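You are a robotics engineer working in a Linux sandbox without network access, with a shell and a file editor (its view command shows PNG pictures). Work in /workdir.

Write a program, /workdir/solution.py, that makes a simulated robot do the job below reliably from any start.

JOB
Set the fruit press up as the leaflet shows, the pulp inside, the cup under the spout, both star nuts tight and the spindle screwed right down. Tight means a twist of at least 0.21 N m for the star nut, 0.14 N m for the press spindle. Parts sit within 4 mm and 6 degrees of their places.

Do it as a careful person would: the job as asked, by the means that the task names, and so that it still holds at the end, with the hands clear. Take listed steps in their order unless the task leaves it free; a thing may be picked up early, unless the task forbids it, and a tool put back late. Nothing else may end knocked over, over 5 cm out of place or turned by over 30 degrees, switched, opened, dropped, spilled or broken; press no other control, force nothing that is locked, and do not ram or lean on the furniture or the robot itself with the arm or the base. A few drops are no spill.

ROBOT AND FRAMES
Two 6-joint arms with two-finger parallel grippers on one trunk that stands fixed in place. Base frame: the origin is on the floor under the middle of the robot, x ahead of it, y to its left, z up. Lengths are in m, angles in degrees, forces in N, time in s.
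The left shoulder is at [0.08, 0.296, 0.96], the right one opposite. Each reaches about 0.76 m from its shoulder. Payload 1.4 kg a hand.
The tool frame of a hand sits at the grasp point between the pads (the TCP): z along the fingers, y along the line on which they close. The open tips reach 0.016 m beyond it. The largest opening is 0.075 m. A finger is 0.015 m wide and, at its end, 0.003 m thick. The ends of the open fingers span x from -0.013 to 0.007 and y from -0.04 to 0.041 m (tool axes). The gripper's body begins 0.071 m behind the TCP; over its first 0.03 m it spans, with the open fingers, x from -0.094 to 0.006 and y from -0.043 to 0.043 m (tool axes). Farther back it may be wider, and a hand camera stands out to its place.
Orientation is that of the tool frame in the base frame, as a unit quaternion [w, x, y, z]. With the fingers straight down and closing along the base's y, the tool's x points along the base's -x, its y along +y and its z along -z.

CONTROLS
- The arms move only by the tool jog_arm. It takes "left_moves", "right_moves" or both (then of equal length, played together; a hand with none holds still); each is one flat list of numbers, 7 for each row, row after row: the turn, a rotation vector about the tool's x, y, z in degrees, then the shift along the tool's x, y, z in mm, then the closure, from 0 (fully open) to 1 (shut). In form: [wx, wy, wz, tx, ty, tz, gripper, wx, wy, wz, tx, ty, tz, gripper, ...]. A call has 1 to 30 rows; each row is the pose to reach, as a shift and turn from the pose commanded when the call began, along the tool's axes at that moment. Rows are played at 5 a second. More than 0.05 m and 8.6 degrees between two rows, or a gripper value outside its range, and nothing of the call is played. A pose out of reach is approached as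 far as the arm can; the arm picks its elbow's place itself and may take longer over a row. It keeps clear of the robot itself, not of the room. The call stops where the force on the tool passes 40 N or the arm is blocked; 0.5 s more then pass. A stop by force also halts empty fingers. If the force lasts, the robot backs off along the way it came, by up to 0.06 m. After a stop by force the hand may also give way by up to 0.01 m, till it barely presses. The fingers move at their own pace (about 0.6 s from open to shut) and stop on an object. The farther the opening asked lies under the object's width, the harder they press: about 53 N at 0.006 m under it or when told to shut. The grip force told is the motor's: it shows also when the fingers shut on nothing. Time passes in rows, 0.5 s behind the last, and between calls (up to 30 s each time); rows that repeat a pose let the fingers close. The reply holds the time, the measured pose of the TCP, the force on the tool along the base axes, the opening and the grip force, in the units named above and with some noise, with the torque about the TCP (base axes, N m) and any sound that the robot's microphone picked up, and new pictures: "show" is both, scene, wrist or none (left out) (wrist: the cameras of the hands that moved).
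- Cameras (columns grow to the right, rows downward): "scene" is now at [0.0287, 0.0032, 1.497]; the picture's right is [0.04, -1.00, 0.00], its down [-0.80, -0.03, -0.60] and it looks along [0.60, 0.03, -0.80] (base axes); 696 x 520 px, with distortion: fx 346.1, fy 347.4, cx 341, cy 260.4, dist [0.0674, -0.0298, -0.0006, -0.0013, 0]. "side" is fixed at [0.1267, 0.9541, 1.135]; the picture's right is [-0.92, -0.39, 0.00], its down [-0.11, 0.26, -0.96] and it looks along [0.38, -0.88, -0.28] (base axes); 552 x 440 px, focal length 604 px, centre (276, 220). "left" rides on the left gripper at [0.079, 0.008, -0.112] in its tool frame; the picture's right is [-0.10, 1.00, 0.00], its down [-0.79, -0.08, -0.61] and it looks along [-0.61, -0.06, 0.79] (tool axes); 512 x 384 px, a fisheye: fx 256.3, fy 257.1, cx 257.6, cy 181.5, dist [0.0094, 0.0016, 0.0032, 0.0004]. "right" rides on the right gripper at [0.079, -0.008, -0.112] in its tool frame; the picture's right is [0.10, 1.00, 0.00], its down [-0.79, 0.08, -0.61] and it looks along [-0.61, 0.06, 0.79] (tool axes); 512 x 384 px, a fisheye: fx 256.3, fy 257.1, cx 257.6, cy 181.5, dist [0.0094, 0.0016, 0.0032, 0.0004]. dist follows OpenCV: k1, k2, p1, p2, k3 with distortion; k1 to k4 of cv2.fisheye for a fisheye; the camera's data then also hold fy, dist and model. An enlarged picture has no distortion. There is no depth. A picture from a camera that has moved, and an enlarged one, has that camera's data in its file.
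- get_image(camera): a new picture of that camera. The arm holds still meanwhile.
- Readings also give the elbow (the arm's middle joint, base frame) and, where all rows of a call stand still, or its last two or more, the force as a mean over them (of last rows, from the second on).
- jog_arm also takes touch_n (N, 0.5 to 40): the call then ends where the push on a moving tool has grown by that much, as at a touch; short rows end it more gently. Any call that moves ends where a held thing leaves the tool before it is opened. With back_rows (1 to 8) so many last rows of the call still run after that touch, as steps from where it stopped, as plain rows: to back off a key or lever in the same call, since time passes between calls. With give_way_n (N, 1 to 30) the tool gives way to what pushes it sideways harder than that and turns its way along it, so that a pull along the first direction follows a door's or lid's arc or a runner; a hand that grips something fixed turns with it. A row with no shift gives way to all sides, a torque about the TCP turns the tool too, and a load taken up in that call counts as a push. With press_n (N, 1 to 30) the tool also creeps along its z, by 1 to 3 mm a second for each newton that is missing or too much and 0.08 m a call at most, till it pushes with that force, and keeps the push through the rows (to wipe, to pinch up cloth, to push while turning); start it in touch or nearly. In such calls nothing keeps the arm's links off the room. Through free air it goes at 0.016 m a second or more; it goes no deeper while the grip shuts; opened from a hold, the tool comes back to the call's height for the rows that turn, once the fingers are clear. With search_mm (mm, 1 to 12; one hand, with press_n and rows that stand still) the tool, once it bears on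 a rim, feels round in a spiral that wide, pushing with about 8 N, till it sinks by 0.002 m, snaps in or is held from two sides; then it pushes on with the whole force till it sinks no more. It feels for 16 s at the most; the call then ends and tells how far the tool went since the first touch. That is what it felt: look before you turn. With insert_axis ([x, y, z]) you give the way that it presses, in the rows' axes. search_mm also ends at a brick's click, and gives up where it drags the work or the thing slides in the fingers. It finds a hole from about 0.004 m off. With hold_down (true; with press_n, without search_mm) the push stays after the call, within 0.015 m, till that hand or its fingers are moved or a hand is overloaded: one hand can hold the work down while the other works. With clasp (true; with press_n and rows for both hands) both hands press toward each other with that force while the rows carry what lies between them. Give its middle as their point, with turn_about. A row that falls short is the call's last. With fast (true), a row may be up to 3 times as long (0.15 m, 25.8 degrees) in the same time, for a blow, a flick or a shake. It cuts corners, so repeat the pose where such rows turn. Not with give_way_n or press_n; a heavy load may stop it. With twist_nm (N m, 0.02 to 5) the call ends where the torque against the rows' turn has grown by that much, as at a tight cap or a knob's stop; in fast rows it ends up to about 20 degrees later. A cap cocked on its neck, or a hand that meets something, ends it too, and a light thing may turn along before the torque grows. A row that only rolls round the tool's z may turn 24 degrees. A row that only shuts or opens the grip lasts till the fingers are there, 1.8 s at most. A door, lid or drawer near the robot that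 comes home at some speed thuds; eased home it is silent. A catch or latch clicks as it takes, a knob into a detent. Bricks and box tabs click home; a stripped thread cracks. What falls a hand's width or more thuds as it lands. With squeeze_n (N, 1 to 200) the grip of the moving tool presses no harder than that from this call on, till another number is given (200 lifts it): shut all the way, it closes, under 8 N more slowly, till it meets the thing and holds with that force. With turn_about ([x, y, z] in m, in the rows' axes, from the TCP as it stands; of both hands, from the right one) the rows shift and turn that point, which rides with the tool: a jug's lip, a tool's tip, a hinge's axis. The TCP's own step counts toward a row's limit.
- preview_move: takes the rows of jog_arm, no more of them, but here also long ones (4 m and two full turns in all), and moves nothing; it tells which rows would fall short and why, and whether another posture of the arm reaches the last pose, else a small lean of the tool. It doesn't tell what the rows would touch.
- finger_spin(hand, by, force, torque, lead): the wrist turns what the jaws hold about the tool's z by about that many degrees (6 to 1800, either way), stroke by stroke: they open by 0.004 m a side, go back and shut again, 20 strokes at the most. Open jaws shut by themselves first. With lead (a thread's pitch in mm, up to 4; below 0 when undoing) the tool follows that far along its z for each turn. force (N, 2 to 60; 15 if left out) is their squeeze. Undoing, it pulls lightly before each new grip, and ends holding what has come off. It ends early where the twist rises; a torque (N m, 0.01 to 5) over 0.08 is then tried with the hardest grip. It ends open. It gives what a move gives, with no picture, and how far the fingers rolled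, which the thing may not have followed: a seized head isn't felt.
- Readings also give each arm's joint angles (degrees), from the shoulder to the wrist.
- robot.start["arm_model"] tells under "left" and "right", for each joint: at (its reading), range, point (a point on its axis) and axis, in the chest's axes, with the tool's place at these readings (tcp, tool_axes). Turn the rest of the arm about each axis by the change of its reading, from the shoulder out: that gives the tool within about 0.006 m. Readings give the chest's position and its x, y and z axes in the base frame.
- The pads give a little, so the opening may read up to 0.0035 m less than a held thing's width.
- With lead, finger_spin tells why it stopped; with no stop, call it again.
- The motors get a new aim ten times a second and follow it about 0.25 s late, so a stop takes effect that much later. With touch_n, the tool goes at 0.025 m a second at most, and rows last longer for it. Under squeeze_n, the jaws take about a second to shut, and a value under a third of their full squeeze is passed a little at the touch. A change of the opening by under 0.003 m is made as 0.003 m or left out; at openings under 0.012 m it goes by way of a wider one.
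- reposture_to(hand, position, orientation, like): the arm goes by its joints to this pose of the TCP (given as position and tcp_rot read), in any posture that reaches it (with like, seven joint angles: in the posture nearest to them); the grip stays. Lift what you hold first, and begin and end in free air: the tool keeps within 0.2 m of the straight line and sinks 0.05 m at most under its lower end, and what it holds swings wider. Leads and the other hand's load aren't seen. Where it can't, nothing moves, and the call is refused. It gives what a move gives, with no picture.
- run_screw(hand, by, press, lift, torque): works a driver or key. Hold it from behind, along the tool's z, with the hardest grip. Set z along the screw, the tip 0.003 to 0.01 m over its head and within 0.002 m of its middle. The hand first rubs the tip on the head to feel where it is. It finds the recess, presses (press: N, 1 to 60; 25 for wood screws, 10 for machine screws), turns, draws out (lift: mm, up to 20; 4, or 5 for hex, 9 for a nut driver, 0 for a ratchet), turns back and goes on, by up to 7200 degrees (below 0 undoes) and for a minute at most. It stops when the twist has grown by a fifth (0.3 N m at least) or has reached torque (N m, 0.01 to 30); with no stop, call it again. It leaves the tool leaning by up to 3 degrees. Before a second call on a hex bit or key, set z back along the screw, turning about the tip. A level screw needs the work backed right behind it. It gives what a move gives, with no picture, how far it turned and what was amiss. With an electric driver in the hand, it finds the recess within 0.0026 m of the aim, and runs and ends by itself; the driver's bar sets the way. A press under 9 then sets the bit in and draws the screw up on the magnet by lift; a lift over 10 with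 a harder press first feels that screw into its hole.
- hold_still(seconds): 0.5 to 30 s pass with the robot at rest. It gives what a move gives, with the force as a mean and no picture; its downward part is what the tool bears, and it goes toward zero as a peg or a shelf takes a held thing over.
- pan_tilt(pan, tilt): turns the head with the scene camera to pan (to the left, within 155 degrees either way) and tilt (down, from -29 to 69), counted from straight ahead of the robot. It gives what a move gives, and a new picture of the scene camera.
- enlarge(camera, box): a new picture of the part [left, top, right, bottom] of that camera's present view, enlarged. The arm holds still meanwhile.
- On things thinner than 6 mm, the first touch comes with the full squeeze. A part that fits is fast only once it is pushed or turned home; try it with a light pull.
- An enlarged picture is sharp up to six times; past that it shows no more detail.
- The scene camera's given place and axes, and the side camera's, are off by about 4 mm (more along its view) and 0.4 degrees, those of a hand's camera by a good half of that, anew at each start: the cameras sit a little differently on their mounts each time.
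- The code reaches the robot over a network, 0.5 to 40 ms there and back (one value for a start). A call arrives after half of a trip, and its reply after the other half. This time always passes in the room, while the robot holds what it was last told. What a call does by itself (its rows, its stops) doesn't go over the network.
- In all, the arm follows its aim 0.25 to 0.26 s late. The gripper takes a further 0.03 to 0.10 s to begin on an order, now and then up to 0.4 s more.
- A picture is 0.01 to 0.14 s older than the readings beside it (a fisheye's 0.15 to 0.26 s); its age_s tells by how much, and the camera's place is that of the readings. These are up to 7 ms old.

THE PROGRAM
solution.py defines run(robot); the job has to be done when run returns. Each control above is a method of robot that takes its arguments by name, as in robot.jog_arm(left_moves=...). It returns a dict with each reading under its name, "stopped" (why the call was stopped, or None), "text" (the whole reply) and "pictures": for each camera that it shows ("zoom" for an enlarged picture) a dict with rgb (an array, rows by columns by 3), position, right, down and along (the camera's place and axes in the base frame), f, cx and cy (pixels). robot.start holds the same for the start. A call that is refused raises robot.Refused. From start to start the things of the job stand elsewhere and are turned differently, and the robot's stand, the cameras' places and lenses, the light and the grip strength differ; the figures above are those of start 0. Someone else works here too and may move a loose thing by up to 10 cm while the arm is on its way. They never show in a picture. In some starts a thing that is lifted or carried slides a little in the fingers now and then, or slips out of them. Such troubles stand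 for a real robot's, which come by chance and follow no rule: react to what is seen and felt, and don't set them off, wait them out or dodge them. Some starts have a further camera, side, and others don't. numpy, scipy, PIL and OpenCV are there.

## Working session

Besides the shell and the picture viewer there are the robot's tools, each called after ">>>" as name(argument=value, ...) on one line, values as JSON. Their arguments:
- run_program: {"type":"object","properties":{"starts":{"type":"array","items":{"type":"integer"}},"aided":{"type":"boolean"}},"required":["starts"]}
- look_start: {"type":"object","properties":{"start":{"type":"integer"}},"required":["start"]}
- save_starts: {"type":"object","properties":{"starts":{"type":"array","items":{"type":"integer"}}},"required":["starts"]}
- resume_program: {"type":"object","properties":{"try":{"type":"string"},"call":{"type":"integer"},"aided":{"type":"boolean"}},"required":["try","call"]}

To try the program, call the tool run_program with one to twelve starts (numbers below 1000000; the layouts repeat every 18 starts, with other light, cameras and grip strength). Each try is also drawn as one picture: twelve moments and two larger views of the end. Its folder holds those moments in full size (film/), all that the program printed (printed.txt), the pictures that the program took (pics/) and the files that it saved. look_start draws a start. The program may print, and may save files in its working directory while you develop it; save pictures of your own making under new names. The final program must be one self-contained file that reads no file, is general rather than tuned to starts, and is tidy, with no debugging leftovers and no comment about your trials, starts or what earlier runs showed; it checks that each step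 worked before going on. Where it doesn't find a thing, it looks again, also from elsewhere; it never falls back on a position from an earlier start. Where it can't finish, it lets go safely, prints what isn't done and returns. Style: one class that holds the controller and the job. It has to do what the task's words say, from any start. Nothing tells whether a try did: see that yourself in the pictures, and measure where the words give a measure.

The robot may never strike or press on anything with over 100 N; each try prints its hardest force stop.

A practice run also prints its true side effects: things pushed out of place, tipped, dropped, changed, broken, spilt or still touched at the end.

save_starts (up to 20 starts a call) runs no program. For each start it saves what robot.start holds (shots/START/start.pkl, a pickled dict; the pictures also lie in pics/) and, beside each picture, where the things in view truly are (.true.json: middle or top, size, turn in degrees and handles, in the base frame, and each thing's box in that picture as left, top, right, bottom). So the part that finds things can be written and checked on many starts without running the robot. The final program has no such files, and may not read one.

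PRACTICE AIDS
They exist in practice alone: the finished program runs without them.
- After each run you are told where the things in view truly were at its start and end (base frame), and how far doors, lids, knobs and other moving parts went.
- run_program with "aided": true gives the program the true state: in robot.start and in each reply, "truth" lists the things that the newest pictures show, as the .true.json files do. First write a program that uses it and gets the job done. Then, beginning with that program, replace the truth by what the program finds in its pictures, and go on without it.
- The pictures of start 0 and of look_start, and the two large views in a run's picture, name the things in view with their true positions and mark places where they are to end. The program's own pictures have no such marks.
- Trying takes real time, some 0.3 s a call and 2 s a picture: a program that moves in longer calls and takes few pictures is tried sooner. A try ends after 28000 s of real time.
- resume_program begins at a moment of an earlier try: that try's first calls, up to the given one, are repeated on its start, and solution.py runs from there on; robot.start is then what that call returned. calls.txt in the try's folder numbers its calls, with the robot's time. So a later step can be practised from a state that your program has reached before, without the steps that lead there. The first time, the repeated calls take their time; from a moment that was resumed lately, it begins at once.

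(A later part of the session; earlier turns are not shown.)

```bash
cd /workdir && cat src/f_core.py
```

```text
# ---------------------------------------------------------------- the controller and the job

# What is calibrated. For each arm: its joints' zero errors, their backlash, its camera's mount, its own stand, and
# what error is left in the present posture. Then the scene camera's mount and the place of the base.
ZERO, LASH, MOUNT, STAND, DRIFT = ({h: np.arange(6) + 6 * k + 30 * i for i, h in enumerate(HANDS)} for k in range(5))
MOUNT["scene"], BASE = np.arange(60, 66), np.arange(66, 72)
DRIFT_SPREAD = spread(0.35, 0.05)
PARK = {h: np.radians([60 * SIDE[h], -15, 110, 80, 0, 0]) for h in HANDS}
PLATFORM = prism(oblong(-400, 160, -440, 440), 785, 850)
# The arms stop where, by their readings, they come this near to the platform.
GUARD = 0.011
NO_GAP = 0.03
HOVER = 44.0
EASY = 5.0
TRIES = 8
HEAD_VIEWS = ((0, 56), (20, 50), (-20, 50))
LOOSE = ("rack", "beam", "plate", "hoop", "strainer", "parcel", "block", "cup", "spindle", "nut0", "nut1")


class FruitPress:
    """A step that cannot be done raises RuntimeError."""

    def __init__(self, robot):
        self.robot = robot
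        self.random = np.random.default_rng(0)
        chest = np.array(robot.start["chest position"])
        self.shoulder = {h: chest + [0.06, 0.3 * SIDE[h], 0] for h in HANDS}
        arm = np.r_[np.radians([1.5, 1.2, 1.2, 2.5, 2.5, 2.5, 0.12, 0.08, 0.06, 0.06, 0.08, 0.1]), spread(2, 0.3),
                    spread((5, 5, 3), (0.5, 0.6, 0.1)), DRIFT_SPREAD]
        self.cal = np.zeros(72)
        self.cal_doubt = np.diag(np.r_[arm, arm, spread((4, 4, 6), 0.4), spread((50, 50, 6), (0.03, 0.03, 10))] ** 2)
        self.calibrated = set()
        self.read, self.q = {}, {}
        self.lash_side = {h: np.zeros(6) for h in HANDS}
        self.note(robot.start)
        self.aim = dict(self.q)
        self.lag = {h: np.stack([np.radians([0, -0.25, -0.15, 0, 0, 0]), JOINT_FRICTION], 1) for h in HANDS}
        self.lag_doubt = {h: np.tile(np.diag(np.radians([0.2, 0.25]) ** 2), (6, 1, 1)) for h in HANDS}
        self.opening = {h: FULL_OPENING for h in HANDS}
        self.lens = {c: dict(robot.start["pictures"][c]) for c in (*HANDS, "scene")}
        self.camera_place = {h: apply(inv(self.read[h]), self.lens[h]["position"]) for h in HANDS}
        for c in self.lens:
            self.locate_camera(c, self.lens[c])
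        self.place = {}
        self.shapes = dict(SHAPES)
        self.table = 0.74
        self.ground = None
        self.held = None
        self.seated = {}
        self.racked = {}
        self.traces = {}
        self.tried = []
        self.adrift = set()

    # ------------------------------------------------------------ readings and calibration

    def note(self, reply):
        self.last = reply
        for h in HANDS:
            self.read[h] = frame(reply[h + "_position"], Rotation.from_quat(np.roll(reply[h + "_tcp_rot"], -1)).as_matrix())
            self.follow(h, joints_for(self.shoulder[h], self.read[h]))
        return reply

    def follow(self, h, q):
        """Notes that the motors have gone on to q: backlash is taken up and the error left over fades."""
        step, self.q[h] = q - self.q.get(h, q), q
        self.lash_side[h] = np.clip(self.lash_side[h] + step / math.radians(0.15), -1, 1)
        keep = math.exp(-max(0.0, math.degrees(norm(step)) - 0.3) / 25)
        self.cal[DRIFT[h]] *= keep
        self.cal_doubt[DRIFT[h]] *= keep
        self.cal_doubt[:, DRIFT[h]] *= keep
        self.cal_doubt[DRIFT[h], DRIFT[h]] += (1 - keep ** 2) * DRIFT_SPREAD ** 2

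    def joints(self, h):
        """Where the joints truly are."""
        return self.q[h] + self.cal[ZERO[h]] - self.cal[LASH[h]] * self.lash_side[h]

    def stand(self, h, cal=None):
        """Takes frames from where the arm's model has them to where they are."""
        return nudged(frame(self.shoulder[h]), (self.cal if cal is None else cal)[STAND[h]]) @ frame(-self.shoulder[h])

    def tools_at(self, h, Q):
        return self.stand(h) @ chain(self.shoulder[h], Q)[0]

    def tool(self, h):
        return nudged(self.tools_at(h, self.joints(h)), self.cal[DRIFT[h]])

    def joints_at(self, h, T):
        return joints_for(self.shoulder[h], inv(self.stand(h)) @ np.asarray(T))

    def room_in_joints(self, h, Q):
        """The limits hold for the joints' readings and for their true angles; a nearly straight elbow counts as a limit."""
        return np.min([joint_room(Q), joint_room(Q - self.cal[ZERO[h]]), np.degrees(Q[..., 2] - JOINT_LOW[2]) / 3], 0)

    def gap(self, h):
        return self.last[h + "_finger_gap"] / MM

    def locate_camera(self, camera, pic):
        """Notes what is needed to place a picture's camera under any calibration."""
        pic["camera"], pic["given"] = camera, camera_frame(pic)
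        if camera in HANDS:
            pic["given"] = frame(self.camera_place[camera], self.read[camera][:3, :3].T @ pic["given"][:3, :3])
            pic["q"], pic["lash_side"] = self.q[camera], self.lash_side[camera]
        pic["frame"] = self.camera_at(pic, self.cal)
        return pic

    def camera_at(self, pic, cal):
        h = pic["camera"]
        if h == "scene":
            A = np.kron(np.eye(2), self.lens[h]["given"][:3, :3])
            return nudged(pic["given"], A @ cal[MOUNT[h]])
        T = self.stand(h, cal) @ chain(self.shoulder[h], pic["q"] + cal[ZERO[h]] - cal[LASH[h]] * pic["lash_side"])[0]
        return nudged(T, cal[DRIFT[h]]) @ nudged(pic["given"], cal[MOUNT[h]])

    def apparent_base(self, pic, cal):
        """Where the base would seem to be in the picture if cal were the truth, and how that changes with cal."""
        def seems(x):
            return pic["frame"] @ inv(self.camera_at(pic, x)) @ nudged(self.place["base"], x[BASE])

        h, T, J = pic["camera"], seems(cal), np.zeros((6, len(cal)))
        for i in np.r_[MOUNT[h], BASE, (*ZERO[h], *LASH[h], *STAND[h], *DRIFT[h]) if h in HANDS else ()].astype(int):
            J[:, i] = gap_to(T, seems(cal + 1e-5 * (np.arange(len(cal)) == i))) * 1e5
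        return T, J

    def sight_base(self, pic, least=0.42):
        """Measures the base in the picture and improves the calibration by it. Tells whether it was seen."""
        expected, J = self.apparent_base(pic, self.cal)
        S = J @ self.cal_doubt @ J.T
        width = float(np.sqrt(np.trace(S[:3, :3])))
        model, blockers = self.model_of("base"), self.blockers(pic, *self.parts_of("base"))
        for _ in range(1 if width < 0.003 else 4):
            fit = best_fit(pic, model, expected, 2 * S + doubt(0.7, 0.15), blockers, self.random)
            if fit["share"] > least:
                break
        else:
            return False
        noise = np.linalg.inv(fit["information"] + np.linalg.inv(doubt(30, 10))) + doubt((0.2, 0.2, 0.5), 0.1, pic["frame"])
        cal = self.cal
        for _ in range(3 if width > 0.003 else 1):
            expected, J = self.apparent_base(pic, cal) if cal is not self.cal else (expected, J)
            K = self.cal_doubt @ J.T @ np.linalg.inv(J @ self.cal_doubt @ J.T + noise)
            cal = self.cal + K @ (gap_to(expected, fit["frame"]) + J @ (cal - self.cal))
        self.cal_doubt = self.cal_doubt - K @ J @ self.cal_doubt
        self.cal_doubt = (self.cal_doubt + self.cal_doubt.T) / 2
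        self.put_base(nudged(self.place["base"], cal[BASE]))
        self.cal, self.cal[BASE] = cal, 0
        pic["frame"] = self.camera_at(pic, self.cal)
        return True

    def loosen_base(self, mm=0.2, deg=0.1):
        """Allows for the base having been pushed by about so much."""
        self.cal_doubt[BASE, BASE] += spread((mm, mm, 0), (0, 0, deg)) ** 2

    def put_base(self, T):
        """Notes the base's place, with all that sits on it; the table's height goes by it."""
        for name in self.place:
            self.place[name] = frame((T[2, 3] - self.table) * UP) @ self.place[name]
        self.place["base"], self.table = T, T[2, 3]
        self.place.update({name: T @ seat for name, seat in self.seated.items()})

    # ------------------------------------------------------------ moving

    def lag_at(self, h, q, way, lift, point):
        """How far beyond q the joints must be aimed, coming this way, to get there and lift so many newtons at a point of the tool."""
        T = chain(self.shoulder[h], q)[0]
        hand, load = (jacobian(self.shoulder[h], q, apply(T, p))[2] for p in (HAND_MIDDLE, point))
        friction = self.lag[h][:, 1] + FRICTION_GROWTH * (np.abs(hand) - USUAL_LEVER)
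        return self.lag[h][:, 0] + friction * way + load * lift / JOINT_STIFFNESS

    def play(self, h, path, rest=0, press=0.0, free=True, beyond=0.0, **options):
        """Takes the arm along a path of joint angles, aiming past it by what friction and load hold it back, and by beyond.

        rest rows are added at the end, press newtons push downward there, and free tells that nothing is touched.
        """
        q, way, side, aims = self.joints(h), np.zeros(6), self.lash_side[h], []
        for k, goal in enumerate(path):
            way = np.clip(way + (goal - q) / math.radians(0.08), -1, 1)
            side = np.clip(side + (goal - q) / math.radians(0.15), -1, 1)
            q = goal
            lift = (self.held["weight"] if self.held and self.held["hand"] == h else 0.0) - press * (k + 1) / len(path)
            point = self.held["grip"][:3, 3] if self.held else np.zeros(3)
            aims.append(goal - self.cal[ZERO[h]] + self.cal[LASH[h]] * side + self.lag_at(h, goal, way, lift, point) + beyond)
        done = self.send(h, aims + aims[-1:] * rest, path, **options)
        if done and free and rest >= 2:
            self.learn_lag(h, way, path[-1] - self.joints(h))
        return done

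    def send(self, h, aims, path=(), **options):
        """Plays the aims as rows, with more rows where a step is too long. Tells whether it got to their end."""
        rows = [(self.aim[h], chain(self.shoulder[h], self.aim[h])[0])]
        for aim in np.clip(aims, JOINT_LOW + 0.005, JOINT_HIGH - 0.005):
            start, step = rows[-1][0], gap_to(rows[-1][1], chain(self.shoulder[h], aim)[0])
            n = max(1, math.ceil(max(norm(step[:3]) / 0.047, math.degrees(norm(step[3:])) / 8.2) / (2 if options.get("fast") else 1)))
            rows += [(q, chain(self.shoulder[h], q)[0]) for q in np.linspace(start, aim, n + 1)[1:]]
        for q in path[2:-3]:
            self.follow(h, q - self.cal[ZERO[h]])
        for first in range(1, len(rows), 30):
            chunk, origin = rows[first:first + 30], inv(rows[first - 1][1])
            moves = [np.r_[np.degrees(rotvec(origin @ T)), (origin @ T)[:3, 3] / MM, 1 - self.opening[h] / FULL_OPENING] for _, T in chunk]
            reply = self.robot.jog_arm(**{h + "_moves": np.ravel(moves).tolist()}, **options)
            self.aim[h] = chunk[-1][0]
            stopped = bool(reply["stopped"]) or "as far as the arm can" in reply["text"]
            if stopped or first + 30 >= len(rows):
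                self.note(reply)
            if stopped:
                self.aim[h] = self.q[h]
                self.fix_aim(h)
            if self.carried(h) and self.gap(h) < max(0.4 * self.held["gap"], self.held["gap"] - 12):
                name, self.held = self.held["name"], None
                self.trace(name, flat(*self.tool(h)[:2, 3], self.table) @ self.rests(name)[0])
                raise RuntimeError(f"the {name} slipped out of the fingers")
            if stopped:
                return False
        return True

    def fix_aim(self, h):
        """A stop, or a row that falls short, leaves the motors aiming at an unknown pose; this gives them the one noted as their aim."""
        T = chain(self.shoulder[h], self.aim[h])[0]
        try:
            self.note(self.robot.reposture_to(hand=h, position=T[:3, 3].tolist(), like=self.last[h + "_joint angles"],
                                              orientation=np.roll(Rotation.from_matrix(T[:3, :3]).as_quat(), 1).tolist()))
            self.adrift.discard(h)
        except self.robot.Refused:
            self.adrift.add(h)

    def learn_lag(self, h, way, miss):
        """Improves each moved joint's bias and friction by how far it fell short."""
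        for j in np.flatnonzero((np.abs(way) > 0.99) & (np.abs(miss) < math.radians(2.5))):
            P, row = self.lag_doubt[h][j] + np.diag(np.radians([0.07, 0.04]) ** 2), np.array([1, way[j]])
            K = P @ row / (row @ P @ row + JOINT_SCATTER[j] ** 2)
            lag = self.lag[h][j] + K * np.clip(miss[j], -0.01, 0.01)
            self.lag[h][j] = np.clip(lag, [-0.01, 0.6 * JOINT_FRICTION[j]], [0.01, 1.6 * JOINT_FRICTION[j]])
            self.lag_doubt[h][j] = P - np.outer(K, row @ P)

    def line_to(self, h, T, step=12.0):
        """Joint angles along the straight way of the tool to T, about step millimetres apart and easing off at the end."""
        start, drift = self.tools_at(h, self.joints(h)), self.cal[DRIFT[h]]
        way = gap_to(start, nudged(T, -drift))
        n = max(2, math.ceil(1.3 * max(norm(way[:3]) / MM / step, math.degrees(norm(way[3:])) / 6)))
        return self.joints_at(h, [nudged(start, way * math.sin(math.pi / 2 * k / n)) for k in range(1, n + 1)])

    def glide(self, h, T, step=12.0, rest=3, **options):
        path = self.line_to(h, T, step)
        if self.room_in_joints(h, path).min() < min(0.0, self.room_in_joints(h, self.joints(h))) - 1:
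            raise RuntimeError("a straight move is out of reach")
        return self.play(h, path, rest, **options)

    def settle(self, h, goal, tolerance, point=np.eye(4), tries=5):
        """Brings a frame that rides with the tool to goal, moving only those joints that are worth their scatter.

        A joint that sticks is aimed farther each time.
        """
        beyond = np.zeros(6)
        for _ in range(tries):
            q, now = self.joints(h), self.tool(h) @ point
            error = gap_to(now, goal) / tolerance
            if norm(error[:2]) < 1 and np.abs(error).max() < 1:
                return True
            J, choices = jacobian(self.shoulder[h], q, apply(inv(self.stand(h)), now[:3, 3])) / tolerance[:, None], []
            for moved in map(np.array, itertools.product((0, 1), repeat=6)):
                A = J * moved
                step = np.linalg.solve(A.T @ A + 50 * np.eye(6), A.T @ error)
                step *= np.abs(step) > math.radians(0.08)
                choices.append((np.sum((error - J @ step) ** 2) + np.sum((J * JOINT_SCATTER * (step != 0)) ** 2), step))
            step = min(choices, key=lambda c: c[0])[1]
            if not step.any():
                break
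            beyond *= beyond * step > 0
            self.play(h, [q + step / 2, q + step], 3, beyond=beyond)
            beyond = (beyond + 0.25 * JOINT_FRICTION * np.sign(step)) * ((self.joints(h) - q) * step < 0.3 * step ** 2)
        return np.abs(gap_to(self.tool(h) @ point, goal) / tolerance).max() < 2

    def come_to_rest(self, h):
        """Waits until the arm has stopped swinging."""
        for _ in range(12):
            before = self.q[h]
            self.note(self.robot.hold_still(seconds=0.5))
            if np.abs(self.q[h] - before).max() < math.radians(0.15):
                break

    def set_opening(self, h, opening, **options):
        self.opening[h] = opening
        self.send(h, [self.aim[h]] * 2, **options)

    # ------------------------------------------------------------ keeping clear

    def shape_of(self, name):
        return self.shapes[kind_of(name)]

    def body_clearance(self, h, P, margin):
        """The distance of the hand's and wrist's spheres P (posture, sphere, 3) from the robot's stand and its other, parked arm."""
        y = -SIDE[h]
        body = [tube(58, 850, 1050, at=(60, 300 * SIDE[h])), prism(oblong(-200, 90, -110, 110), 0, 1600),
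                tube(110, 850, 1330, at=(80, 340 * y)), tube(90, 985, 1330, at=(150, 465 * y))]
        d, near = np.full(P.shape[:2], np.inf), P[..., 0] < 0.32
        near[:, -2:] = False
        d[near] = np.minimum(distance(body, P[near]), distance([PLATFORM], P[near]) - margin)
        return d

    def clearance(self, h, Q, opening, skip=(), carried=None, fine=False):
        """For each posture in Q the least distance of hand, wrist and carried part (name, grip) from anything else.

        With fine, as for a slow and measured move, the fingertips' distance counts up to threefold.
        """
        spheres = hand_spheres(SIDE[h], round(opening))
        own = len(spheres)
        if carried:
            edges = self.shape_of(carried[0])["edges"][::3, :3]
            spheres = np.vstack([spheres, np.c_[apply(carried[1], edges), np.zeros(len(edges))]])
            skip = (*skip, carried[0])
        Q = np.atleast_2d(Q)
        centres, radii = arm_spheres(self.shoulder[h], Q, spheres)
        P = apply(self.stand(h), centres.reshape(-1, 3))
        d = self.body_clearance(h, P.reshape(centres.shape), 0.0)
        close = np.flatnonzero(d.min(1) < 0.1)
        as_read = arm_spheres(self.shoulder[h], Q[close] - self.cal[ZERO[h]], spheres)[0]
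        d[close] = np.minimum(d[close], self.body_clearance(h, as_read, GUARD))
        d = np.minimum(d.ravel(), np.minimum(P[:, 2] - self.table, P[:, 1] - self.ground[:, 1].min()))
        low = np.flatnonzero(P[:, 2] < self.table + 0.36)
        for name, T in self.place.items():
            if name not in skip:
                model = self.shape_of(name)
                near = low[((P[low] - T[:3, 3]) ** 2).sum(1) < (model["radius"] + 0.06) ** 2]
                d[near] = np.minimum(d[near], distance(model["solids"], apply(inv(T), P[near])))
        d = d.reshape(len(centres), -1) - radii
        d[:, :own] *= np.interp(spheres[:own, 2], [-0.04, 0], [1, 3]) if fine else 1
        return np.minimum(np.delete(d, np.s_[own:len(spheres)], 1).min(1), d[:, own:len(spheres)].min(1, initial=NO_GAP))

    def carried(self, h):
        return (self.held["name"], self.held["grip"]) if self.held and self.held["hand"] == h else None

    def paced(self, h, Q, turn=7.0):
        """Rows along the postures Q, as long as they may be and turning by turn at most. They ease in and out, or the arm would swing."""
        T = chain(self.shoulder[h], Q)[0]
        ways, turns = np.linalg.norm(np.diff(T[:, :3, 3], axis=0), axis=1), np.linalg.norm(np.diff(T[:, :3, :3], axis=0), axis=(1, 2))
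        needs = [ways / 0.04, np.degrees(turns / math.sqrt(2)) / turn, np.degrees(np.abs(np.diff(Q, axis=0)) / JOINT_STEP).max(1)]
        due = np.r_[0, np.cumsum(np.max(needs, 0) + 1e-6)]
        n = math.ceil(due[-1]) + 3
        done = np.cumsum(np.minimum(3.5, np.minimum(np.arange(1, n + 1), np.arange(n, 0, -1))))
        return np.stack([np.interp(done / done[-1] * due[-1], due, q) for q in np.transpose(Q)], 1)

    def joint_path(self, h, stops):
        return np.vstack([self.paced(h, np.linspace(a, b, 11)) for a, b in zip(stops, stops[1:])])

    def route(self, h, goal):
        """A clear path from the present posture to goal: direct, over lifted postures, or over the best of these varied."""
        start, zero, carried, opening = self.joints(h), self.cal[ZERO[h]], self.carried(h), max(self.gap(h), self.opening[h])
        ends, ends_at = self.clearance(h, [start, goal], opening, carried=carried), self.tools_at(h, [start, goal])[:, :3, 3]

        def lifted(t, mm):
            return self.joints_at(h, raised(self.tools_at(h, start + t * (goal - start)), mm))

        options = [np.zeros((0, 6))] + [[lifted(t, mm) for t in at] for mm in (25, 55, 95, 150) for at in ([0.5], [0, 1], [0, 0.5, 1])]
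        best = (np.inf,)
        for k in range(len(options) + 250):
            vias = options[k] if k < len(options) else best[2] + self.random.normal(0, 0.1, best[2].shape) * (self.random.random(best[2].shape) < 0.4)
            vias = np.clip(vias, JOINT_LOW + [0.08, 0.08, 0.2, 0.08, 0.08, 0.08] + zero.clip(0), JOINT_HIGH - 0.08 + zero.clip(max=0))
            path = self.joint_path(h, [start, *vias, goal])
            fine = np.vstack([path, (path[1:] + path[:-1]) / 2])
            away = np.linalg.norm(self.tools_at(h, fine)[:, :3, 3] - ends_at[:, None], axis=2)
            need = np.minimum(0.02 if h in self.calibrated else 0.029, (ends[:, None] - 0.002 + 0.15 * away).min(0))
            short = (need - self.clearance(h, fine, opening, carried=carried)).clip(0)
            if short.max() < (1 if k < len(options) else 2.5) * MM:
                return path
            if len(vias) > 1 and short.sum() < best[0]:
                best = (short.sum(), short.max(), vias, path)
        if best[1] > 8 * MM:
            raise RuntimeError("there is no clear way for the arm")
        return best[3]

    def travel(self, h, goal, rest):
        for _ in range(3):
            if h in self.adrift:
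                self.fix_aim(h)
            if self.play(h, self.route(h, goal), rest):
                self.fix_aim(h)
                return
        raise RuntimeError("the arm is blocked")

    def go(self, h, goal, rest=4):
        """Takes the arm to the posture goal, after parking the other one."""
        self.park(HANDS[h == "left"])
        self.travel(h, goal, rest)

    def parked(self, h):
        return np.abs(self.q[h] - PARK[h]).max() < math.radians(10)

    def park(self, *hands):
        for h in hands:
            if not self.parked(h):
                self.travel(h, PARK[h] + self.cal[ZERO[h]], 0)
```

```bash
cd /workdir && cat src/g_see.py src/h_plan.py
```

```text
    # ------------------------------------------------------------ seeing

    def picture(self, camera, P=None):
        """A new picture of the camera, enlarged on the points P if there are any."""
        lens = self.lens[camera]
        if camera in HANDS:
            self.come_to_rest(camera)
        if P is None:
            return self.locate_camera(camera, dict(self.robot.get_image(camera=camera)["pictures"][camera]))
        now = dict(lens, q=self.q.get(camera), lash_side=self.lash_side.get(camera))
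        U, size = pixels(dict(lens, frame=self.camera_at(now, self.cal)), P), np.array(lens["rgb"].shape[1::-1])
        low, high = U.min(0).clip(0, size), U.max(0).clip(0, size)
        box = np.clip(max((high - low) / (1, 1 if camera in HANDS else 0.75)) + 16, 100, 300) * np.array([1, 0.75])
        corner = np.clip((low + high - box) / 2, 0, size - box)
        reply = self.robot.enlarge(camera=camera, box=[int(v) for v in (*corner, *(corner + box))])
        return self.locate_camera(camera, dict(reply["pictures"]["zoom"]))

    def bounds(self, name, T=None, margin=0.0):
        """Points that span a thing, with a margin."""
        P = self.shape_of(name)["edges"][:, :3]
        return apply(self.place[name] if T is None else T, P + margin * unit(P - P.mean(0)))

    def blockers(self, pic, *names):
        """What may hide the things named in a picture."""
        out = [(self.shape_of(n)["solids"], T, -0.5 * MM) for n, T in self.place.items() if n not in names and n != "leaflet"]
        if pic["camera"] == "scene":
            out.append(([PLATFORM], np.eye(4), -4 * MM))
        else:
            h = pic["camera"]
            out.append((hand_solids(self.gap(h)), self.tool(h), -1.5 * MM))
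            if self.carried(h) and self.held["name"] not in names:
                out.append((self.shape_of(self.held["name"])["solids"], self.tool(h) @ self.held["grip"], -2 * MM))
        return out

    def viewpoints(self, h, point, reach=(0.26, 0.36), skip=()):
        """Clear postures from which the hand's camera has the point in view, at a distance within reach."""
        n, yaw = 400, heading(point - self.shoulder[h])
        frames = []
        for turn, tilt, roll, angle, d in self.random.uniform((-110, -10, -20, 14, reach[0]), (110, 45, 20, 24, reach[1]), (n, 5)):
            sight = self.camera_place[h] + d * spun(1, -angle)[:3, 2]
            frames.append(hand_frame(point, yaw + turn, tilt) @ spun(0, roll) @ frame(-sight))
        Q, frames = self.joints_at(h, frames), np.array(frames)
        good = np.flatnonzero(self.room_in_joints(h, Q) > 8)
        good = good[self.clearance(h, Q[good], FULL_OPENING, carried=self.carried(h)) >= 0.029] if len(good) else good
        blockers = [(self.shape_of(name)["solids"], T, -5 * MM) for name, T in self.place.items() if name not in skip]
        return Q[[i for i in good if not skip or unblocked(point[None], apply(frames[i], self.camera_place[h]), blockers)[0]]]

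    def calibrate(self, h):
        """Looks at the base from postures that differ as much as they can."""
        if h in self.calibrated:
            return
        self.park(HANDS[h == "left"])
        middle = apply(self.place["base"], [0.02, 0, 0.05])
        Q = self.viewpoints(h, middle)
        weights = np.array([3, 1.5, 1, 1.5, 1.5, 0.6])
        visited, seen = [], 0
        for _ in range(10):
            if seen == 6 or not len(Q):
                break
            apart = [np.linalg.norm((Q - q) * weights, axis=1) for q in visited]
            visited.append(Q[np.argmax(np.min(apart, 0)) if visited else np.argmin(np.abs(Q - Q.mean(0)).sum(1))])
            self.go(h, visited[-1], 5)
            before = {name: inv(self.place["base"]) @ T for name, T in self.place.items()}
            seen += self.sight_base(self.picture(h, middle + around(0.125, 0)), 0.6)
            self.place = {name: self.place["base"] @ T for name, T in before.items()}
        if seen < 3:
            raise RuntimeError(f"the {h} hand's camera does not find the base")
        self.calibrated.add(h)

    def rests(self, name):
        """The ways in which a thing may lie on the table."""
        return RESTS.get(kind_of(name), [np.eye(4)]) + FALLS.get(kind_of(name), []) * (name in self.traces)

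    def whole(self, name):
        """The thing with which this one is measured."""
        return "rack" if name in self.racked else name

    def parts_of(self, name):
        """A thing with those others that are measured as one with it."""
        return (name, *{"rack": self.racked, "base": [n for n in ("hoop", "beam") if n in self.seated]}.get(name, ()))

    def model_of(self, name):
        if name == "rack":
            return rack_shape(self.racked.values())
        return joined(self.shape_of(name), [(self.shape_of(n), self.seated[n]) for n in self.parts_of(name)[1:]])

    def overlaps(self, name, T):
        """Tells whether the thing at T would lie within another one."""
        for other, B in self.place.items():
            if other not in (*self.parts_of(name), "leaflet"):
                for a, b, between in ((name, other, inv(B) @ T), (other, name, inv(T) @ B)):
                    P = np.vstack([np.zeros((0, 3))] + [P for _, P in self.shape_of(a)["inside"]])
                    if np.any(distance(self.shape_of(b)["solids"], apply(between, P)) < -3 * MM):
                        return True
        return False

    def search(self, pics, names, lenience=0.0, where=slice(None)):
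        """Searches the free table in the pictures for the things named and notes their places; the best fits come first."""
        ground, found = self.ground[where] * [1, 1, 0] + self.table * UP, []
        for pic, name in itertools.product(pics, {kind_of(n): n for n in names}.values()):
            others = [(self.shape_of(n)["solids"], T, 0.0) for n, T in self.place.items()] + [([PLATFORM], np.eye(4), 0.0)]
            found += [(score, kind_of(name), T) for score, T in
                      find_thing(pic, self.model_of(name), self.rests(name), ground, others, self.blockers(pic), self.random)]
        for score, kind, T in sorted(found, key=lambda f: -f[0]):
            name = next((n for n in names if kind_of(n) == kind and n not in self.place), None)
            if name and score >= BELIEF.get(kind, 1.15) - lenience and not self.overlaps(name, T):
                self.put(name, T)
        return all(name in self.place for name in names)

    def measure(self, pic, name, prior, covariance):
        return measured(pic, self.model_of(name), prior, covariance, self.blockers(pic, *self.parts_of(name)), self.random)

    def sight(self, pic, name, T, least=0.5):
        """Looks for a thing at T, then farther around, and notes where it is. Tells whether it was seen.

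        Away from the press it can only have shifted and turned on the table.
        """
        on_press = norm((T - self.place["base"])[:2, 3]) < 0.12
        for mm, up, tilt, more in ((1.5, 2.5, 1.5, 0.0), (3, 7, 4, 0.15), (7, 10, 9, 0.25)):
            fit = self.measure(pic, name, T, doubt((mm, mm, up), (tilt, tilt, mm)) if on_press else doubt((2 * mm, 2 * mm, 1.5), (0.4, 0.4, mm)))
            twin = any(kind_of(n) == kind_of(name) and norm((B - fit["frame"])[:3, 3]) < 0.014 for n, B in self.place.items() if n != name)
            if fit["share"] > least + max(more, SOFTNESS.get(name, 0)) and (not more or fit["merit"] > 0.6) and not twin:
                self.put(name, fit["frame"])
                return True
        return False

    def put(self, name, T):
        """Notes a thing's place, with what it holds."""
        if name == "base":
            self.put_base(T)
        self.place[name] = T
        if name == "rack":
            self.place.update({stave: T @ RACK_POCKETS[k] for stave, k in self.racked.items()})

    def forget(self, name):
        for part in self.parts_of(name):
            self.place.pop(part, None)
        self.racked.pop(name, None)
        self.seated.pop(name, None)

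    def trace(self, name, T):
        """Notes a place at which to look first if the thing goes missing."""
        self.traces[name] = [T, *[B for B in self.traces.get(name, []) if norm((T - B)[:3, 3]) > 0.004][:2]]

    def overview(self, pan, tilt):
        reply = self.note(self.robot.pan_tilt(pan=pan, tilt=tilt))
        self.lens["scene"] = dict(reply["pictures"]["scene"], given=camera_frame(reply["pictures"]["scene"]))
        return self.locate_camera("scene", self.lens["scene"])

    def tiles(self):
        """Enlarged pictures from the head of the table around the base."""
        middle = self.place["base"][:3, 3]
        return [self.picture("scene", middle + points(xs, [y - 0.2, y + 0.2], [0]))
                for xs in ((-0.25, 0.06), (-0.02, 0.36)) for y in (0.3, 0, -0.32)]

    def find_base(self):
        """Measures the press from the head, searching for it if it is not where it was. Gives the head's picture."""
        for view in HEAD_VIEWS:
            pic, place = self.overview(*view), dict(self.place)
            self.loosen_base(1.0, 0.5)
            seen = "base" in place and self.sight_base(self.picture("scene", self.bounds("base")), 0.5)
            if not seen:
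                self.ground = table_top(pic, self.table) if "base" not in place else self.ground
                self.place = {name: T for name, T in place.items() if name not in ("base", *self.seated)}
                self.loosen_base(8.0, 4.0)
                seen = self.search([pic], ["base"]) and self.sight_base(self.picture("scene", self.bounds("base")), 0.5)
            if seen:
                pic["frame"] = self.camera_at(pic, self.cal)
                return pic
            self.place = place
        raise RuntimeError("the press base is not to be seen")

    def survey(self):
        """Parks the arms and finds the things from the head."""
        for h in HANDS:
            self.play(h, self.joint_path(h, [self.joints(h), np.r_[self.joints(h)[0], PARK[h][1:]], PARK[h]]))
        pic = self.find_base()
        self.racked = {f"stave{k}": k for k in range(len(RACK_POCKETS))}
        pics = self.tiles()
        self.search([pic], ["rack", "beam"])
        self.search(pics, [n for n in LOOSE if n not in self.place and kind_of(n) not in ("nut", "spindle")])
        self.shapes["leaflet"] = leaflet_shape(pic, self.place["base"], self.blockers(pic))
        self.place["leaflet"] = flat(0, 0, self.table)
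        self.search(pics, ["spindle"])
        self.search(pics, ["nut0", "nut1"])
        for name in [n for n in LOOSE if n not in self.place]:
            any(self.search([self.picture("scene", point + around(0.08, 0))], [name], 0.0, self.near(point, 0.04))
                for point in self.likely_spots(pics, name))

    def near(self, point, within):
        return np.linalg.norm((self.ground - point)[:, :2], axis=1) < within

    def sight_point(self, name, T):
        """The point at which to look for a thing that may be at T."""
        P = self.bounds(name, T)
        return np.r_[P.mean(0)[:2], max(self.table, P[:, 2].max() - 0.04)]

    def inspect(self, name, point, within):
        """Looks with a hand's camera for a thing near a point: at its traces there, and on the table."""
        for h in sorted(HANDS, key=lambda h: norm(point - self.shoulder[h])):
            Q = self.viewpoints(h, point + 0.02 * UP, (0.2, 0.3), [name])
            if len(Q):
                steepness = unit([apply(T, self.camera_place[h]) - point for T in self.tools_at(h, Q)])[:, 2]
                self.go(h, Q[np.argmax(steepness + 0.1 * self.random.random(len(Q)))], 5)
                pic = self.picture(h, point + np.vstack([around(within + 0.03, 0), around(within + 0.03, 0.04)]))
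                if (any(self.sight(pic, name, T) for T in self.traces.get(name, []) if norm(self.sight_point(name, T) - point) < within)
                        or self.search([pic], [name], 0.15, self.near(point, within)) and self.sight(pic, name, self.place[name], 0.55)):
                    return True
                self.forget(name)
                break
        return False

    def likely_spots(self, pics, name):
        """The points on the table, best first, where something in the pictures resembles the thing."""
        where = np.ones(len(self.ground), bool)
        for _ in range(3):
            if not self.search(pics, [name], 0.3, where):
                return
            point = self.sight_point(name, self.place[name])
            where &= ~self.near(point, 0.03)
            self.forget(name)
            yield point

    def find(self, name):
        """Looks for a thing with the hands: where it seems to be from the head, where it was, and where the head cannot see."""
        self.park(*HANDS)
        pic, traces, base = self.find_base(), self.traces.get(name, []), self.place["base"][:3, 3]
        likely = [self.sight_point(name, T) for T in traces if self.sight(self.picture("scene", self.bounds(name, T, 0.02)), name, T, 0.6)]
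        self.forget(name)
        unseen = [(0.22, y, self.table) for y in (0, 0.15, -0.15, 0.3, -0.3)] + [base + p for p in around(0.17, 0, n=6)]
        spots = itertools.chain(((point, 0.06) for point in itertools.chain(likely, self.likely_spots([*self.tiles(), pic], name))),
                                ((np.array(point), 0.11) for point in [self.sight_point(name, T) for T in traces] * 2 + unseen))
        if not any(self.inspect(name, point, within) for point, within in spots):
            raise RuntimeError(f"the {name} is not to be found")

    # ------------------------------------------------------------ choosing grips

    def fallen(self, name):
        return kind_of(name) in FALLEN_GRIPS and name in self.place and lean(self.place[name]) > 45

    def turnings(self, name):
        """The turns that make no difference to a thing."""
        ends = [np.eye(4), END_OVER_END] if kind_of(name) == "stave" and self.fallen(name) else [np.eye(4)]
        return np.array([end @ spun(2, a) for end in ends for a in np.arange(0, 360, self.shape_of(name)["period"] or 15)])

    def efforts(self, h, tools, openings, skip=(), grace=0.0):
        """How awkward each way is, from near limits and near things; infinite where it cannot be gone.

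        tools holds the tool's frames as [way, stop], and openings the jaws' opening on each way; grace eases the margins.
        """
        Q = self.joints_at(h, tools)
        room = self.room_in_joints(h, Q).min(1) - 2 + grace
        clear = np.where(room > 0, NO_GAP, 0)
        for stop, opening in itertools.product(range(Q.shape[1]), set(openings)):
            ways = np.flatnonzero((clear > 0) & (openings == opening))
            if len(ways):
                clear[ways] = np.minimum(clear[ways], self.clearance(h, Q[ways, stop], opening, skip, fine=True) + 2 * grace * MM)
        return np.where(clear > 0, 3 / (room.clip(0) + 0.5) + 3 / (clear.clip(0) / MM + 0.5), np.inf)

    def holds(self, h, name, options, stops, skip=(), grace=0.0):
        """For each grip the least effort of holding the thing at all the frames stops, and the turn that gives it."""
        turnings, poses = self.turnings(name), np.array([g["pose"] for g in options])
        tools = np.array(stops)[None, None] @ turnings[None, :, None] @ poses[:, None, None]
        openings = np.repeat([g["opening"] for g in options], len(turnings))
        effort = self.efforts(h, tools.reshape(-1, len(stops), 4, 4), openings, skip, grace).reshape(len(options), -1)
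        return effort.min(1), turnings[effort.argmin(1)]

    def above(self, T, mm):
        """The frame T so much higher, and farther from the robot's platform if it lies close to that."""
        return shift(mm * np.interp(T[0, 3], [0.19, 0.23], [0.35, 0]), 0, mm) @ T

    def ways_to_take(self, h, name, grace):
        """The grips with which the hand can take the thing from where it is."""
        T, options = self.place[name], (FALLEN_GRIPS if self.fallen(name) else GRIPS)[kind_of(name)]
        effort, turn = self.holds(h, name, options, [T, self.above(T, HOVER / 2), self.above(T, HOVER)], grace=grace)
        return [{"name": name, "hand": h, "grip": g, "take": t, "effort": e + g["cost"] + self.staleness(name, h, g)}
                for g, e, t in zip(options, effort, turn) if e < np.inf]

    def staleness(self, name, h, grip):
        """What speaks against a grip because the thing has been taken much like that before."""
        return sum(0.6 * max(0.0, 1 - norm(rotvec(inv(grip["pose"]) @ pose)) / 0.5) for *before, pose in self.tried if before == [name, h])

    def ways_to_put(self, h, name, target, options, grace=0.0):
        """For each grip the easiest way to put the thing in its place, or None."""
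        best = [None] * len(options)
        for approach, drop in itertools.product(target["approaches"], target["drops"]) if options else ():
            corners = np.array([*approach, *{(x, 0, drop): x for x in (target["slide"], 0)}], float)
            stops = [self.beside(target, p) for p in (*corners[::-1], *(corners[1:] + corners[:-1]) / 2)]
            effort, turn = self.holds(h, name, options, stops, [name], grace)
            for i, e in enumerate(effort + 0.06 * drop):
                if e < (best[i]["effort"] if best[i] else np.inf):
                    best[i] = {"effort": e, "put": turn[i], "approach": approach, "drop": drop}
        return best

    def way_to_put_held(self, target):
        grip = {"pose": inv(self.held["grip"]), "opening": self.held["opening"]}
        return self.ways_to_put(self.held["hand"], self.held["name"], target, [grip], 1.5)[0]

    def target_frame(self, target):
        return target["pose"] if target.get("loose") else self.place["base"] @ target["pose"]

    def beside(self, target, offset):
        """The target's frame shifted by so many millimetres: along its own axes on the press, along the room's on the table."""
        return shift(*offset) @ target["pose"] if target.get("loose") else self.target_frame(target) @ shift(*offset)

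    def takes(self, *names, grace=0.0):
        """For each hand the easiest way to take one of these like things with each grip."""
        ways = {h: sorted((way for name in names for way in self.ways_to_take(h, name, grace)), key=lambda way: -way["effort"]) for h in HANDS}
        return {h: list({id(way["grip"]): way for way in ways[h]}.values()) for h in HANDS}

    def easiest(self, name, takes, target):
        """The easiest of the takes whose grip also puts the thing in its place, with the way to do so; or None."""
        plans = [{**take, **put, "effort": take["effort"] + put["effort"]} for h, ways in takes.items()
                 for take, put in zip(ways, self.ways_to_put(h, name, target, [way["grip"] for way in ways])) if put]
        return min(plans, key=lambda plan: plan["effort"], default=None)

    def free_slots(self):
        return [slot for slot in SLOTS if not any(np.allclose(slot["pose"], T) for T in self.seated.values())]

    def spots(self, name):
        """Places where a thing can be set down for a while: free slots for a stave, and the free table away from its edges."""
        yield from self.free_slots() if kind_of(name) == "stave" else ()
        rim, body = cv2.convexHull(self.ground[:, :2].astype(np.float32)), self.bounds(name, self.rests(name)[0])
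        room = 0.04 + np.linalg.norm((body - body.mean(0))[:, :2], axis=1).max()
        frames = (flat(x, y, self.table, yaw) @ frame(-body.mean(0) * [1, 1, 0])
                  for x, y, yaw in self.random.uniform((0.26, -0.48, 0), (0.56, 0.48, 360), (1500, 3))
                  if cv2.pointPolygonTest(rim, (x, y), True) > room)
        free = (T for T in frames if all(distance(self.shape_of(n)["solids"], apply(inv(B) @ T, body)).min() > 0.025
                                         for n, B in self.place.items() if n != name))
        for T in itertools.islice(free, 100):
            yield dict(seat(T @ self.rests(name)[0], 0, 2.5, from_above(HOVER)), loose=True)

    def choose(self, name, target, grace=0.0):
        """The plan for a thing's next move and where that ends: at the target, or at a spot where it is gripped anew."""
        here, takes = self.place[name], self.takes(name, grace=grace)
        plan = self.easiest(name, takes, target)
        best = (plan["effort"] if plan else np.inf, plan, target)
        for count, spot in enumerate(self.spots(name)):
            if best[0] < EASY + count / 5:
                break
            first = spot is not target and self.easiest(name, takes, spot)
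            if first:
                self.place[name] = self.target_frame(spot)
                then = self.easiest(name, self.takes(name), target)
                self.place[name] = here
                best = min(best, ((first["effort"] + then["effort"]) * 0.7 + 2 if then else np.inf, first, spot), key=lambda b: b[0])
        if best[0] == np.inf and grace >= 4:
            self.forget(name)
            raise RuntimeError(f"no grip takes the {name} to its place")
        return best[1:] if best[0] < np.inf else self.choose(name, target, grace + 2)

    def slot_order(self):
        """The free slots in an order that leaves room for the fingers: worked out backward, the easiest one last."""
        slots, order, takes = self.free_slots(), [], self.takes(*self.racked)
        for h in HANDS:
            efforts = {id(way["grip"]): way["effort"] for way in takes[h]}
            takes[h] = [{"grip": g, "effort": min(3.0, efforts.get(id(g), 3.0))} for g in GRIPS["stave"]]
        self.place.update({f"stave{100 + k}": self.target_frame(slot) for k, slot in enumerate(slots)})

        def effort(k):
            return (self.easiest(f"stave{100 + k}", takes, slots[k]) or {"effort": np.inf})["effort"]

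        while len(order) < len(slots):
            order.append(min(set(range(len(slots))) - set(order), key=effort))
            del self.place[f"stave{100 + order[-1]}"]
        return [slots[k] for k in order[::-1]]
```

```bash
cd /workdir && cat src/i_handle.py
```

```text
    # ------------------------------------------------------------ taking and putting

    def close(self, h, squeeze):
        """Shuts the jaws until they stand still; gives their gap."""
        self.opening[h] = 0.0
        for _ in range(6):
            before = self.gap(h)
            self.send(h, [self.aim[h]] * 2, squeeze_n=squeeze)
            if self.last[h + "_grasp_force"] > 0.6 * min(squeeze, 30) or abs(self.gap(h) - before) < 0.2:
                break
        return self.gap(h)

    def grasp(self, h, grip, squeeze):
        """Shuts the jaws. Tells whether they hold something as wide as the grip expects; if not, they open again."""
        if max(-5, -0.7 * grip["width"]) < self.close(h, squeeze) - grip["width"] < 4.5:
            return True
        self.set_opening(h, grip["opening"])
        return False

    def lose(self, name, why):
        """Gives up a thing's place, so that it will be looked for."""
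        self.trace(name, self.place[name])
        self.forget(name)
        raise RuntimeError(f"the {name} {why}")

    def look_at(self, h, name):
        """Measures a thing with the hand's camera; one that is not where it was thought to be is given up."""
        whole = self.whole(name)
        pic = self.picture(h, np.vstack([self.bounds(name, margin=0.025), self.bounds(whole)]))
        if name in self.seated:
            self.sight_base(pic)
        lever = (self.place[whole][:3, 3] - self.bounds(whole).mean(0)) * [1, 1, 0]
        fit = self.measure(pic, whole, self.place[whole], doubt((5, 5, 2), (0.4, 0.4, 2.5), lever=lever) / (1 + 8 * (name in self.seated)))
        if fit["share"] < 0.45 + SOFTNESS.get(name, 0):
            self.lose(whole, "is not where it was")
        self.put(whole, fit["frame"])

    def reach_around(self, h, name, grip):
        """Brings the open jaws down around a thing, to the tool frame grip in the thing's own. Gives the pads' miss."""
        pads = shift(*PAD)
        self.go(h, self.joints_at(h, self.above(self.place[name] @ grip, HOVER)))
        for attempt in range(3):
            self.look_at(h, name)
            goal = self.place[name] @ grip
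            over = min(HOVER - 10, 10 + (self.bounds(name)[:, 2].max() - (goal @ pads)[2, 3]) / MM)
            self.glide(h, self.above(goal, over), 9)
            self.settle(h, self.above(goal, over) @ pads, spread((2, 2, 3), 2.5), pads, 3)
            self.glide(h, goal, 6, free=False)
            if (self.tool(h) @ pads)[2, 3] - (goal @ pads)[2, 3] < (4 + 2 * attempt) * MM:
                self.settle(h, goal @ pads, spread((1.5, 1.5, 1.2), 2), pads, 3)
                return inv(self.tool(h) @ pads) @ goal @ pads
            self.glide(h, self.above(goal, HOVER), 9)
        self.lose(name, "is in the fingers' way")

    def take(self, name, plan, stop):
        """Takes a thing up as planned, in order to bring it to stop."""
        h, grip = plan["hand"], plan["grip"]
        self.opening[h] = grip["opening"]
        self.tried.append((name, h, grip["pose"]))
        miss = self.reach_around(h, name, plan["take"] @ grip["pose"])
        if not self.grasp(h, grip, SQUEEZE.get(kind_of(name), 40)):
            self.lose(name, "is not between the fingers")
        held_at = shift(*PAD) @ frame(miss[:3, 3] * [1, 0, 1], rot(rotvec(miss) * [0, 1, 0])) @ inv(grip["pose"] @ shift(*PAD))
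        self.held = {"name": name, "hand": h, "weight": WEIGHT[kind_of(name)], "gap": self.gap(h), "opening": grip["opening"],
                     "wobble": np.array(grip["wobble"]), "grip": held_at, "share": 0.0,
                     "stops": itertools.chain([stop, stop], self.spots(name))}
        self.held["doubt"] = self.slip((1.5, 1.0, 1.5), 1.0)
        self.trace(name, self.place[name])
        self.trace(name, self.target_frame(stop))
        self.forget(name)
        self.glide(h, self.above(self.tool(h), HOVER), 10, rest=0, free=False)

    def held_frame(self):
        return self.tool(self.held["hand"]) @ self.held["grip"]

    def slip(self, mm, wobbles):
        """The doubt, in the tool's axes, about a held thing that may have shifted and rocked so much between the pads."""
        return doubt(mm, wobbles * self.held["wobble"], lever=self.held["grip"][:3, 3] - PAD * MM)

    def measure_held(self, pic):
        """Improves what is known of how the thing is held. One that does not fit there may have slid down or tipped."""
        held, tool = self.held, self.tool(self.held["hand"])
        axes = np.kron(np.eye(2), tool[:3, :3])
        fit = self.measure(pic, held["name"], self.held_frame(), axes @ held["doubt"] @ axes.T)
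        if fit["share"] < 0.85:
            down = np.r_[tool[2, :3] * [1, 0, 1], 0, 0, 0] * 5 * MM
            wide = held["doubt"] + np.outer(down, down) + self.slip((1.5, 0.3, 1.5), np.array([1, 4, 1]))
            slid = self.measure(pic, held["name"], self.held_frame(), axes @ wide @ axes.T)
            fit = slid if quality(slid) > quality(fit) + 0.1 else fit
        if fit["share"] > max(0.4, held["share"] - 0.15):
            held["grip"], held["doubt"], held["share"] = inv(tool) @ fit["frame"], axes.T @ fit["doubt"] @ axes, fit["share"]
        held["doubt"], held["share"] = held["doubt"] + self.slip(0.25, 0.2), held["share"] - 0.08

    def picture_with_press(self, h, name, T):
        return self.picture(h, np.vstack([self.bounds(name, T, 0.008), apply(self.place["base"], around(0.062, RING_TOP * MM))]))

    def look_in_hand(self, with_press):
        """Measures the held thing, and the press if that is where it goes, in one picture."""
        h, name = self.held["hand"], self.held["name"]
        if with_press:
            pic = self.picture_with_press(h, name, self.held_frame())
            if not self.sight_base(pic) and not self.sight_base(self.picture(h, self.bounds("base"))):
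                raise RuntimeError("the press is not where it was")
            pic["frame"] = self.camera_at(pic, self.cal)
        else:
            pic = self.picture(h, self.bounds(name, self.held_frame(), 0.008))
        self.measure_held(pic)

    def barest_posture(self, h, goal):
        """The posture on the way to goal in which the least clutter shows behind the held thing."""
        path, outline = self.route(h, goal), self.bounds(self.held["name"], self.held["grip"], 0.006)[::4]
        things = [(self.shape_of(n)["solids"], T, -4 * MM) for n, T in self.place.items()] + [([PLATFORM], np.eye(4), 0.0)]
        behind = self.camera_place[h] + 6 * (outline - self.camera_place[h])
        bare = [unblocked(apply(T, behind), apply(T, self.camera_place[h]), things).mean() for T in self.tools_at(h, path)]
        return path[np.argmax(bare + np.linspace(0, 0.05, len(path)))]

    def seen_inside(self, home, entry):
        """Tells whether a picture shows the held thing within its guide, which ends at the frame home."""
        pic = self.picture_with_press(self.held["hand"], self.held["name"], self.held_frame())
        base = self.measure(pic, "base", self.place["base"], doubt(2, 0.5))
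        part = self.measure(pic, self.held["name"], self.held_frame(), doubt((1, 1, 2), 1.5))
        off = gap_to(home, self.place["base"] @ inv(base["frame"]) @ part["frame"])[:3] / MM
        return min(base["share"], part["share"]) > 0.4 and off[2] < entry - 4.2 and norm(off[:2]) < 2.5

    def lower(self, target, plan):
        """Brings the held thing into its place.

        The camera is least sure along its line of sight, so a thing that does not enter is offered again along that line.
        """
        h, name = self.held["hand"], self.held["name"]
        entry, inside, on_press = target["entry"], max(plan["drop"], target["entry"] - 6), not target.get("loose")

        def part_at(*offset):
            return self.beside(target, offset) @ plan["put"]

        def tool_at(*offset):
            return part_at(*offset) @ inv(self.held["grip"])

        def short_of(z):
            miss = (self.held_frame() - part_at(*spot, z))[:3, 3] / MM
            if norm(miss[:2]) > 6:
                raise RuntimeError(f"the {name} has caught on something")
            return miss[2]

        def sinks_to(z, slack):
            self.glide(h, tool_at(*spot, z), 4, free=False, press=0.5)
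            return short_of(z) < slack or self.seen_inside(part_at(target["slide"], 0, 0), entry)

        def start():
            Q = self.joints_at(h, [raised(tool_at(*plan["approach"][0]), mm) for mm in (16, 8, 0)])
            return Q[np.argmax(self.clearance(h, Q, self.gap(h), carried=self.carried(h)) + (self.room_in_joints(h, Q) - 4).clip(max=0) / 100)]

        self.go(h, self.barest_posture(h, start()))
        self.look_in_hand(False)
        self.go(h, start())
        self.look_in_hand(on_press)
        for offset in plan["approach"][1:]:
            self.glide(h, tool_at(*offset), 7, rest=0)
        sight = unit(apply(inv(self.target_frame(target)) @ tool_at(0, 0, 0), self.camera_place[h])[:2])
        tolerance = spread((target["play"], target["play"], 1.2), (1.2, 1.2, 1.5 if self.shape_of(name)["period"] else 20))
        for attempt, along in enumerate((0, 0, 1.8, -1.8, 3.4, -3.4)):
            spot = sight * along + (target["slide"], 0)
            self.glide(h, tool_at(*spot, entry + 3), 7)
            self.look_in_hand(on_press)
            self.settle(h, part_at(*spot, entry + 3), tolerance, self.held["grip"])
            short_of(entry + 3)
            if not entry:
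                self.settle(h, part_at(*spot, plan["drop"] or -0.5), tolerance, self.held["grip"], 3)
                return
            entered = sinks_to(inside, 1.8)
            if not entered and attempt:
                circle = [part_at(*p) @ spun(2, target["rock"] * (-1) ** (k // 2)) @ inv(self.held["grip"])
                          for k, p in enumerate(around(1.8, inside - 2, spot, 12))]
                self.play(h, self.joints_at(h, circle), free=False, press=1.0)
                entered = sinks_to(inside, 1.8)
            if entered and (inside == plan["drop"] or sinks_to(plan["drop"], 2.5)):
                if target["slide"]:
                    self.glide(h, tool_at(-1.5, 0, 0), 3, free=False, press=0.5)
                return
            self.loosen_base()
            self.held["doubt"] = self.held["doubt"] + self.slip((0.7, 0.2, 0.7), 0.8)
        raise RuntimeError(f"the {name} does not go in")

    def release(self, T):
        """Lets the held thing go, which then is expected at T, and draws the hand back."""
        h, name, opening = self.held["hand"], self.held["name"], self.held["opening"]
        self.place[name], self.held = T, None
        self.set_opening(h, opening)
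        self.withdraw(h)

    def withdraw(self, h, height=30):
        """Takes the hand straight up, or back along its fingers where that leaves more room."""
        T = self.tool(h)
        ways = [raised(T, height), raised(T, height / 2) @ shift(z=-height / 2), T @ shift(z=-height), raised(T, height / 3), T]
        for goal in ways:
            path = self.line_to(h, goal, 9)
            clear = self.clearance(h, [self.joints(h), *path], self.opening[h] or self.gap(h), carried=self.carried(h))
            if self.room_in_joints(h, path).min() > 0 and clear[1:].min() > min(clear[0], 0) - 1.5 * MM:
                self.play(h, path, 3)
                return

    def is_at(self, name, target):
        """A screwed part may have gone down its thread already."""
        off = gap_to(self.target_frame(target), self.place[name])[:3] / MM
        if kind_of(name) in THREADS:
            off[2] -= np.clip(off[2], THREADS[kind_of(name)][0] - target["pose"][2, 3] / MM, 0)
        return norm(off) < 3.5 and lean(self.place[name]) < 5

    def sits(self, h, name, target):
        """Looks whether a thing just let go is in its place."""
        pic = self.picture_with_press(h, name, self.place[name])
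        self.loosen_base()
        self.sight_base(pic)
        return self.sight(pic, name, self.target_frame(target), 0.45) and self.is_at(name, target)

    def note_seated(self, name, target):
        sunk = (self.target_frame(target) - self.place[name])[2, 3] / MM - 1.5 if kind_of(name) in THREADS else 0
        self.seated[name] = raised(target["pose"], -max(0, sunk))
        self.put_base(self.place["base"])

    def put_down(self):
        """Brings the held thing to the stop that it was taken for; when that has failed twice, to a free spot."""
        h, name = self.held["hand"], self.held["name"]
        for stop in self.held["stops"]:
            plan = self.way_to_put_held(stop)
            if plan:
                break
        else:
            raise RuntimeError(f"there is no room to put the {name} down")
        self.lower(stop, plan)
        self.release(self.target_frame(stop))
        if not stop.get("loose"):
            if not self.sits(h, name, stop):
                self.forget(name)
                raise RuntimeError(f"the {name} is not seen in its place")
            self.note_seated(name, stop)
```

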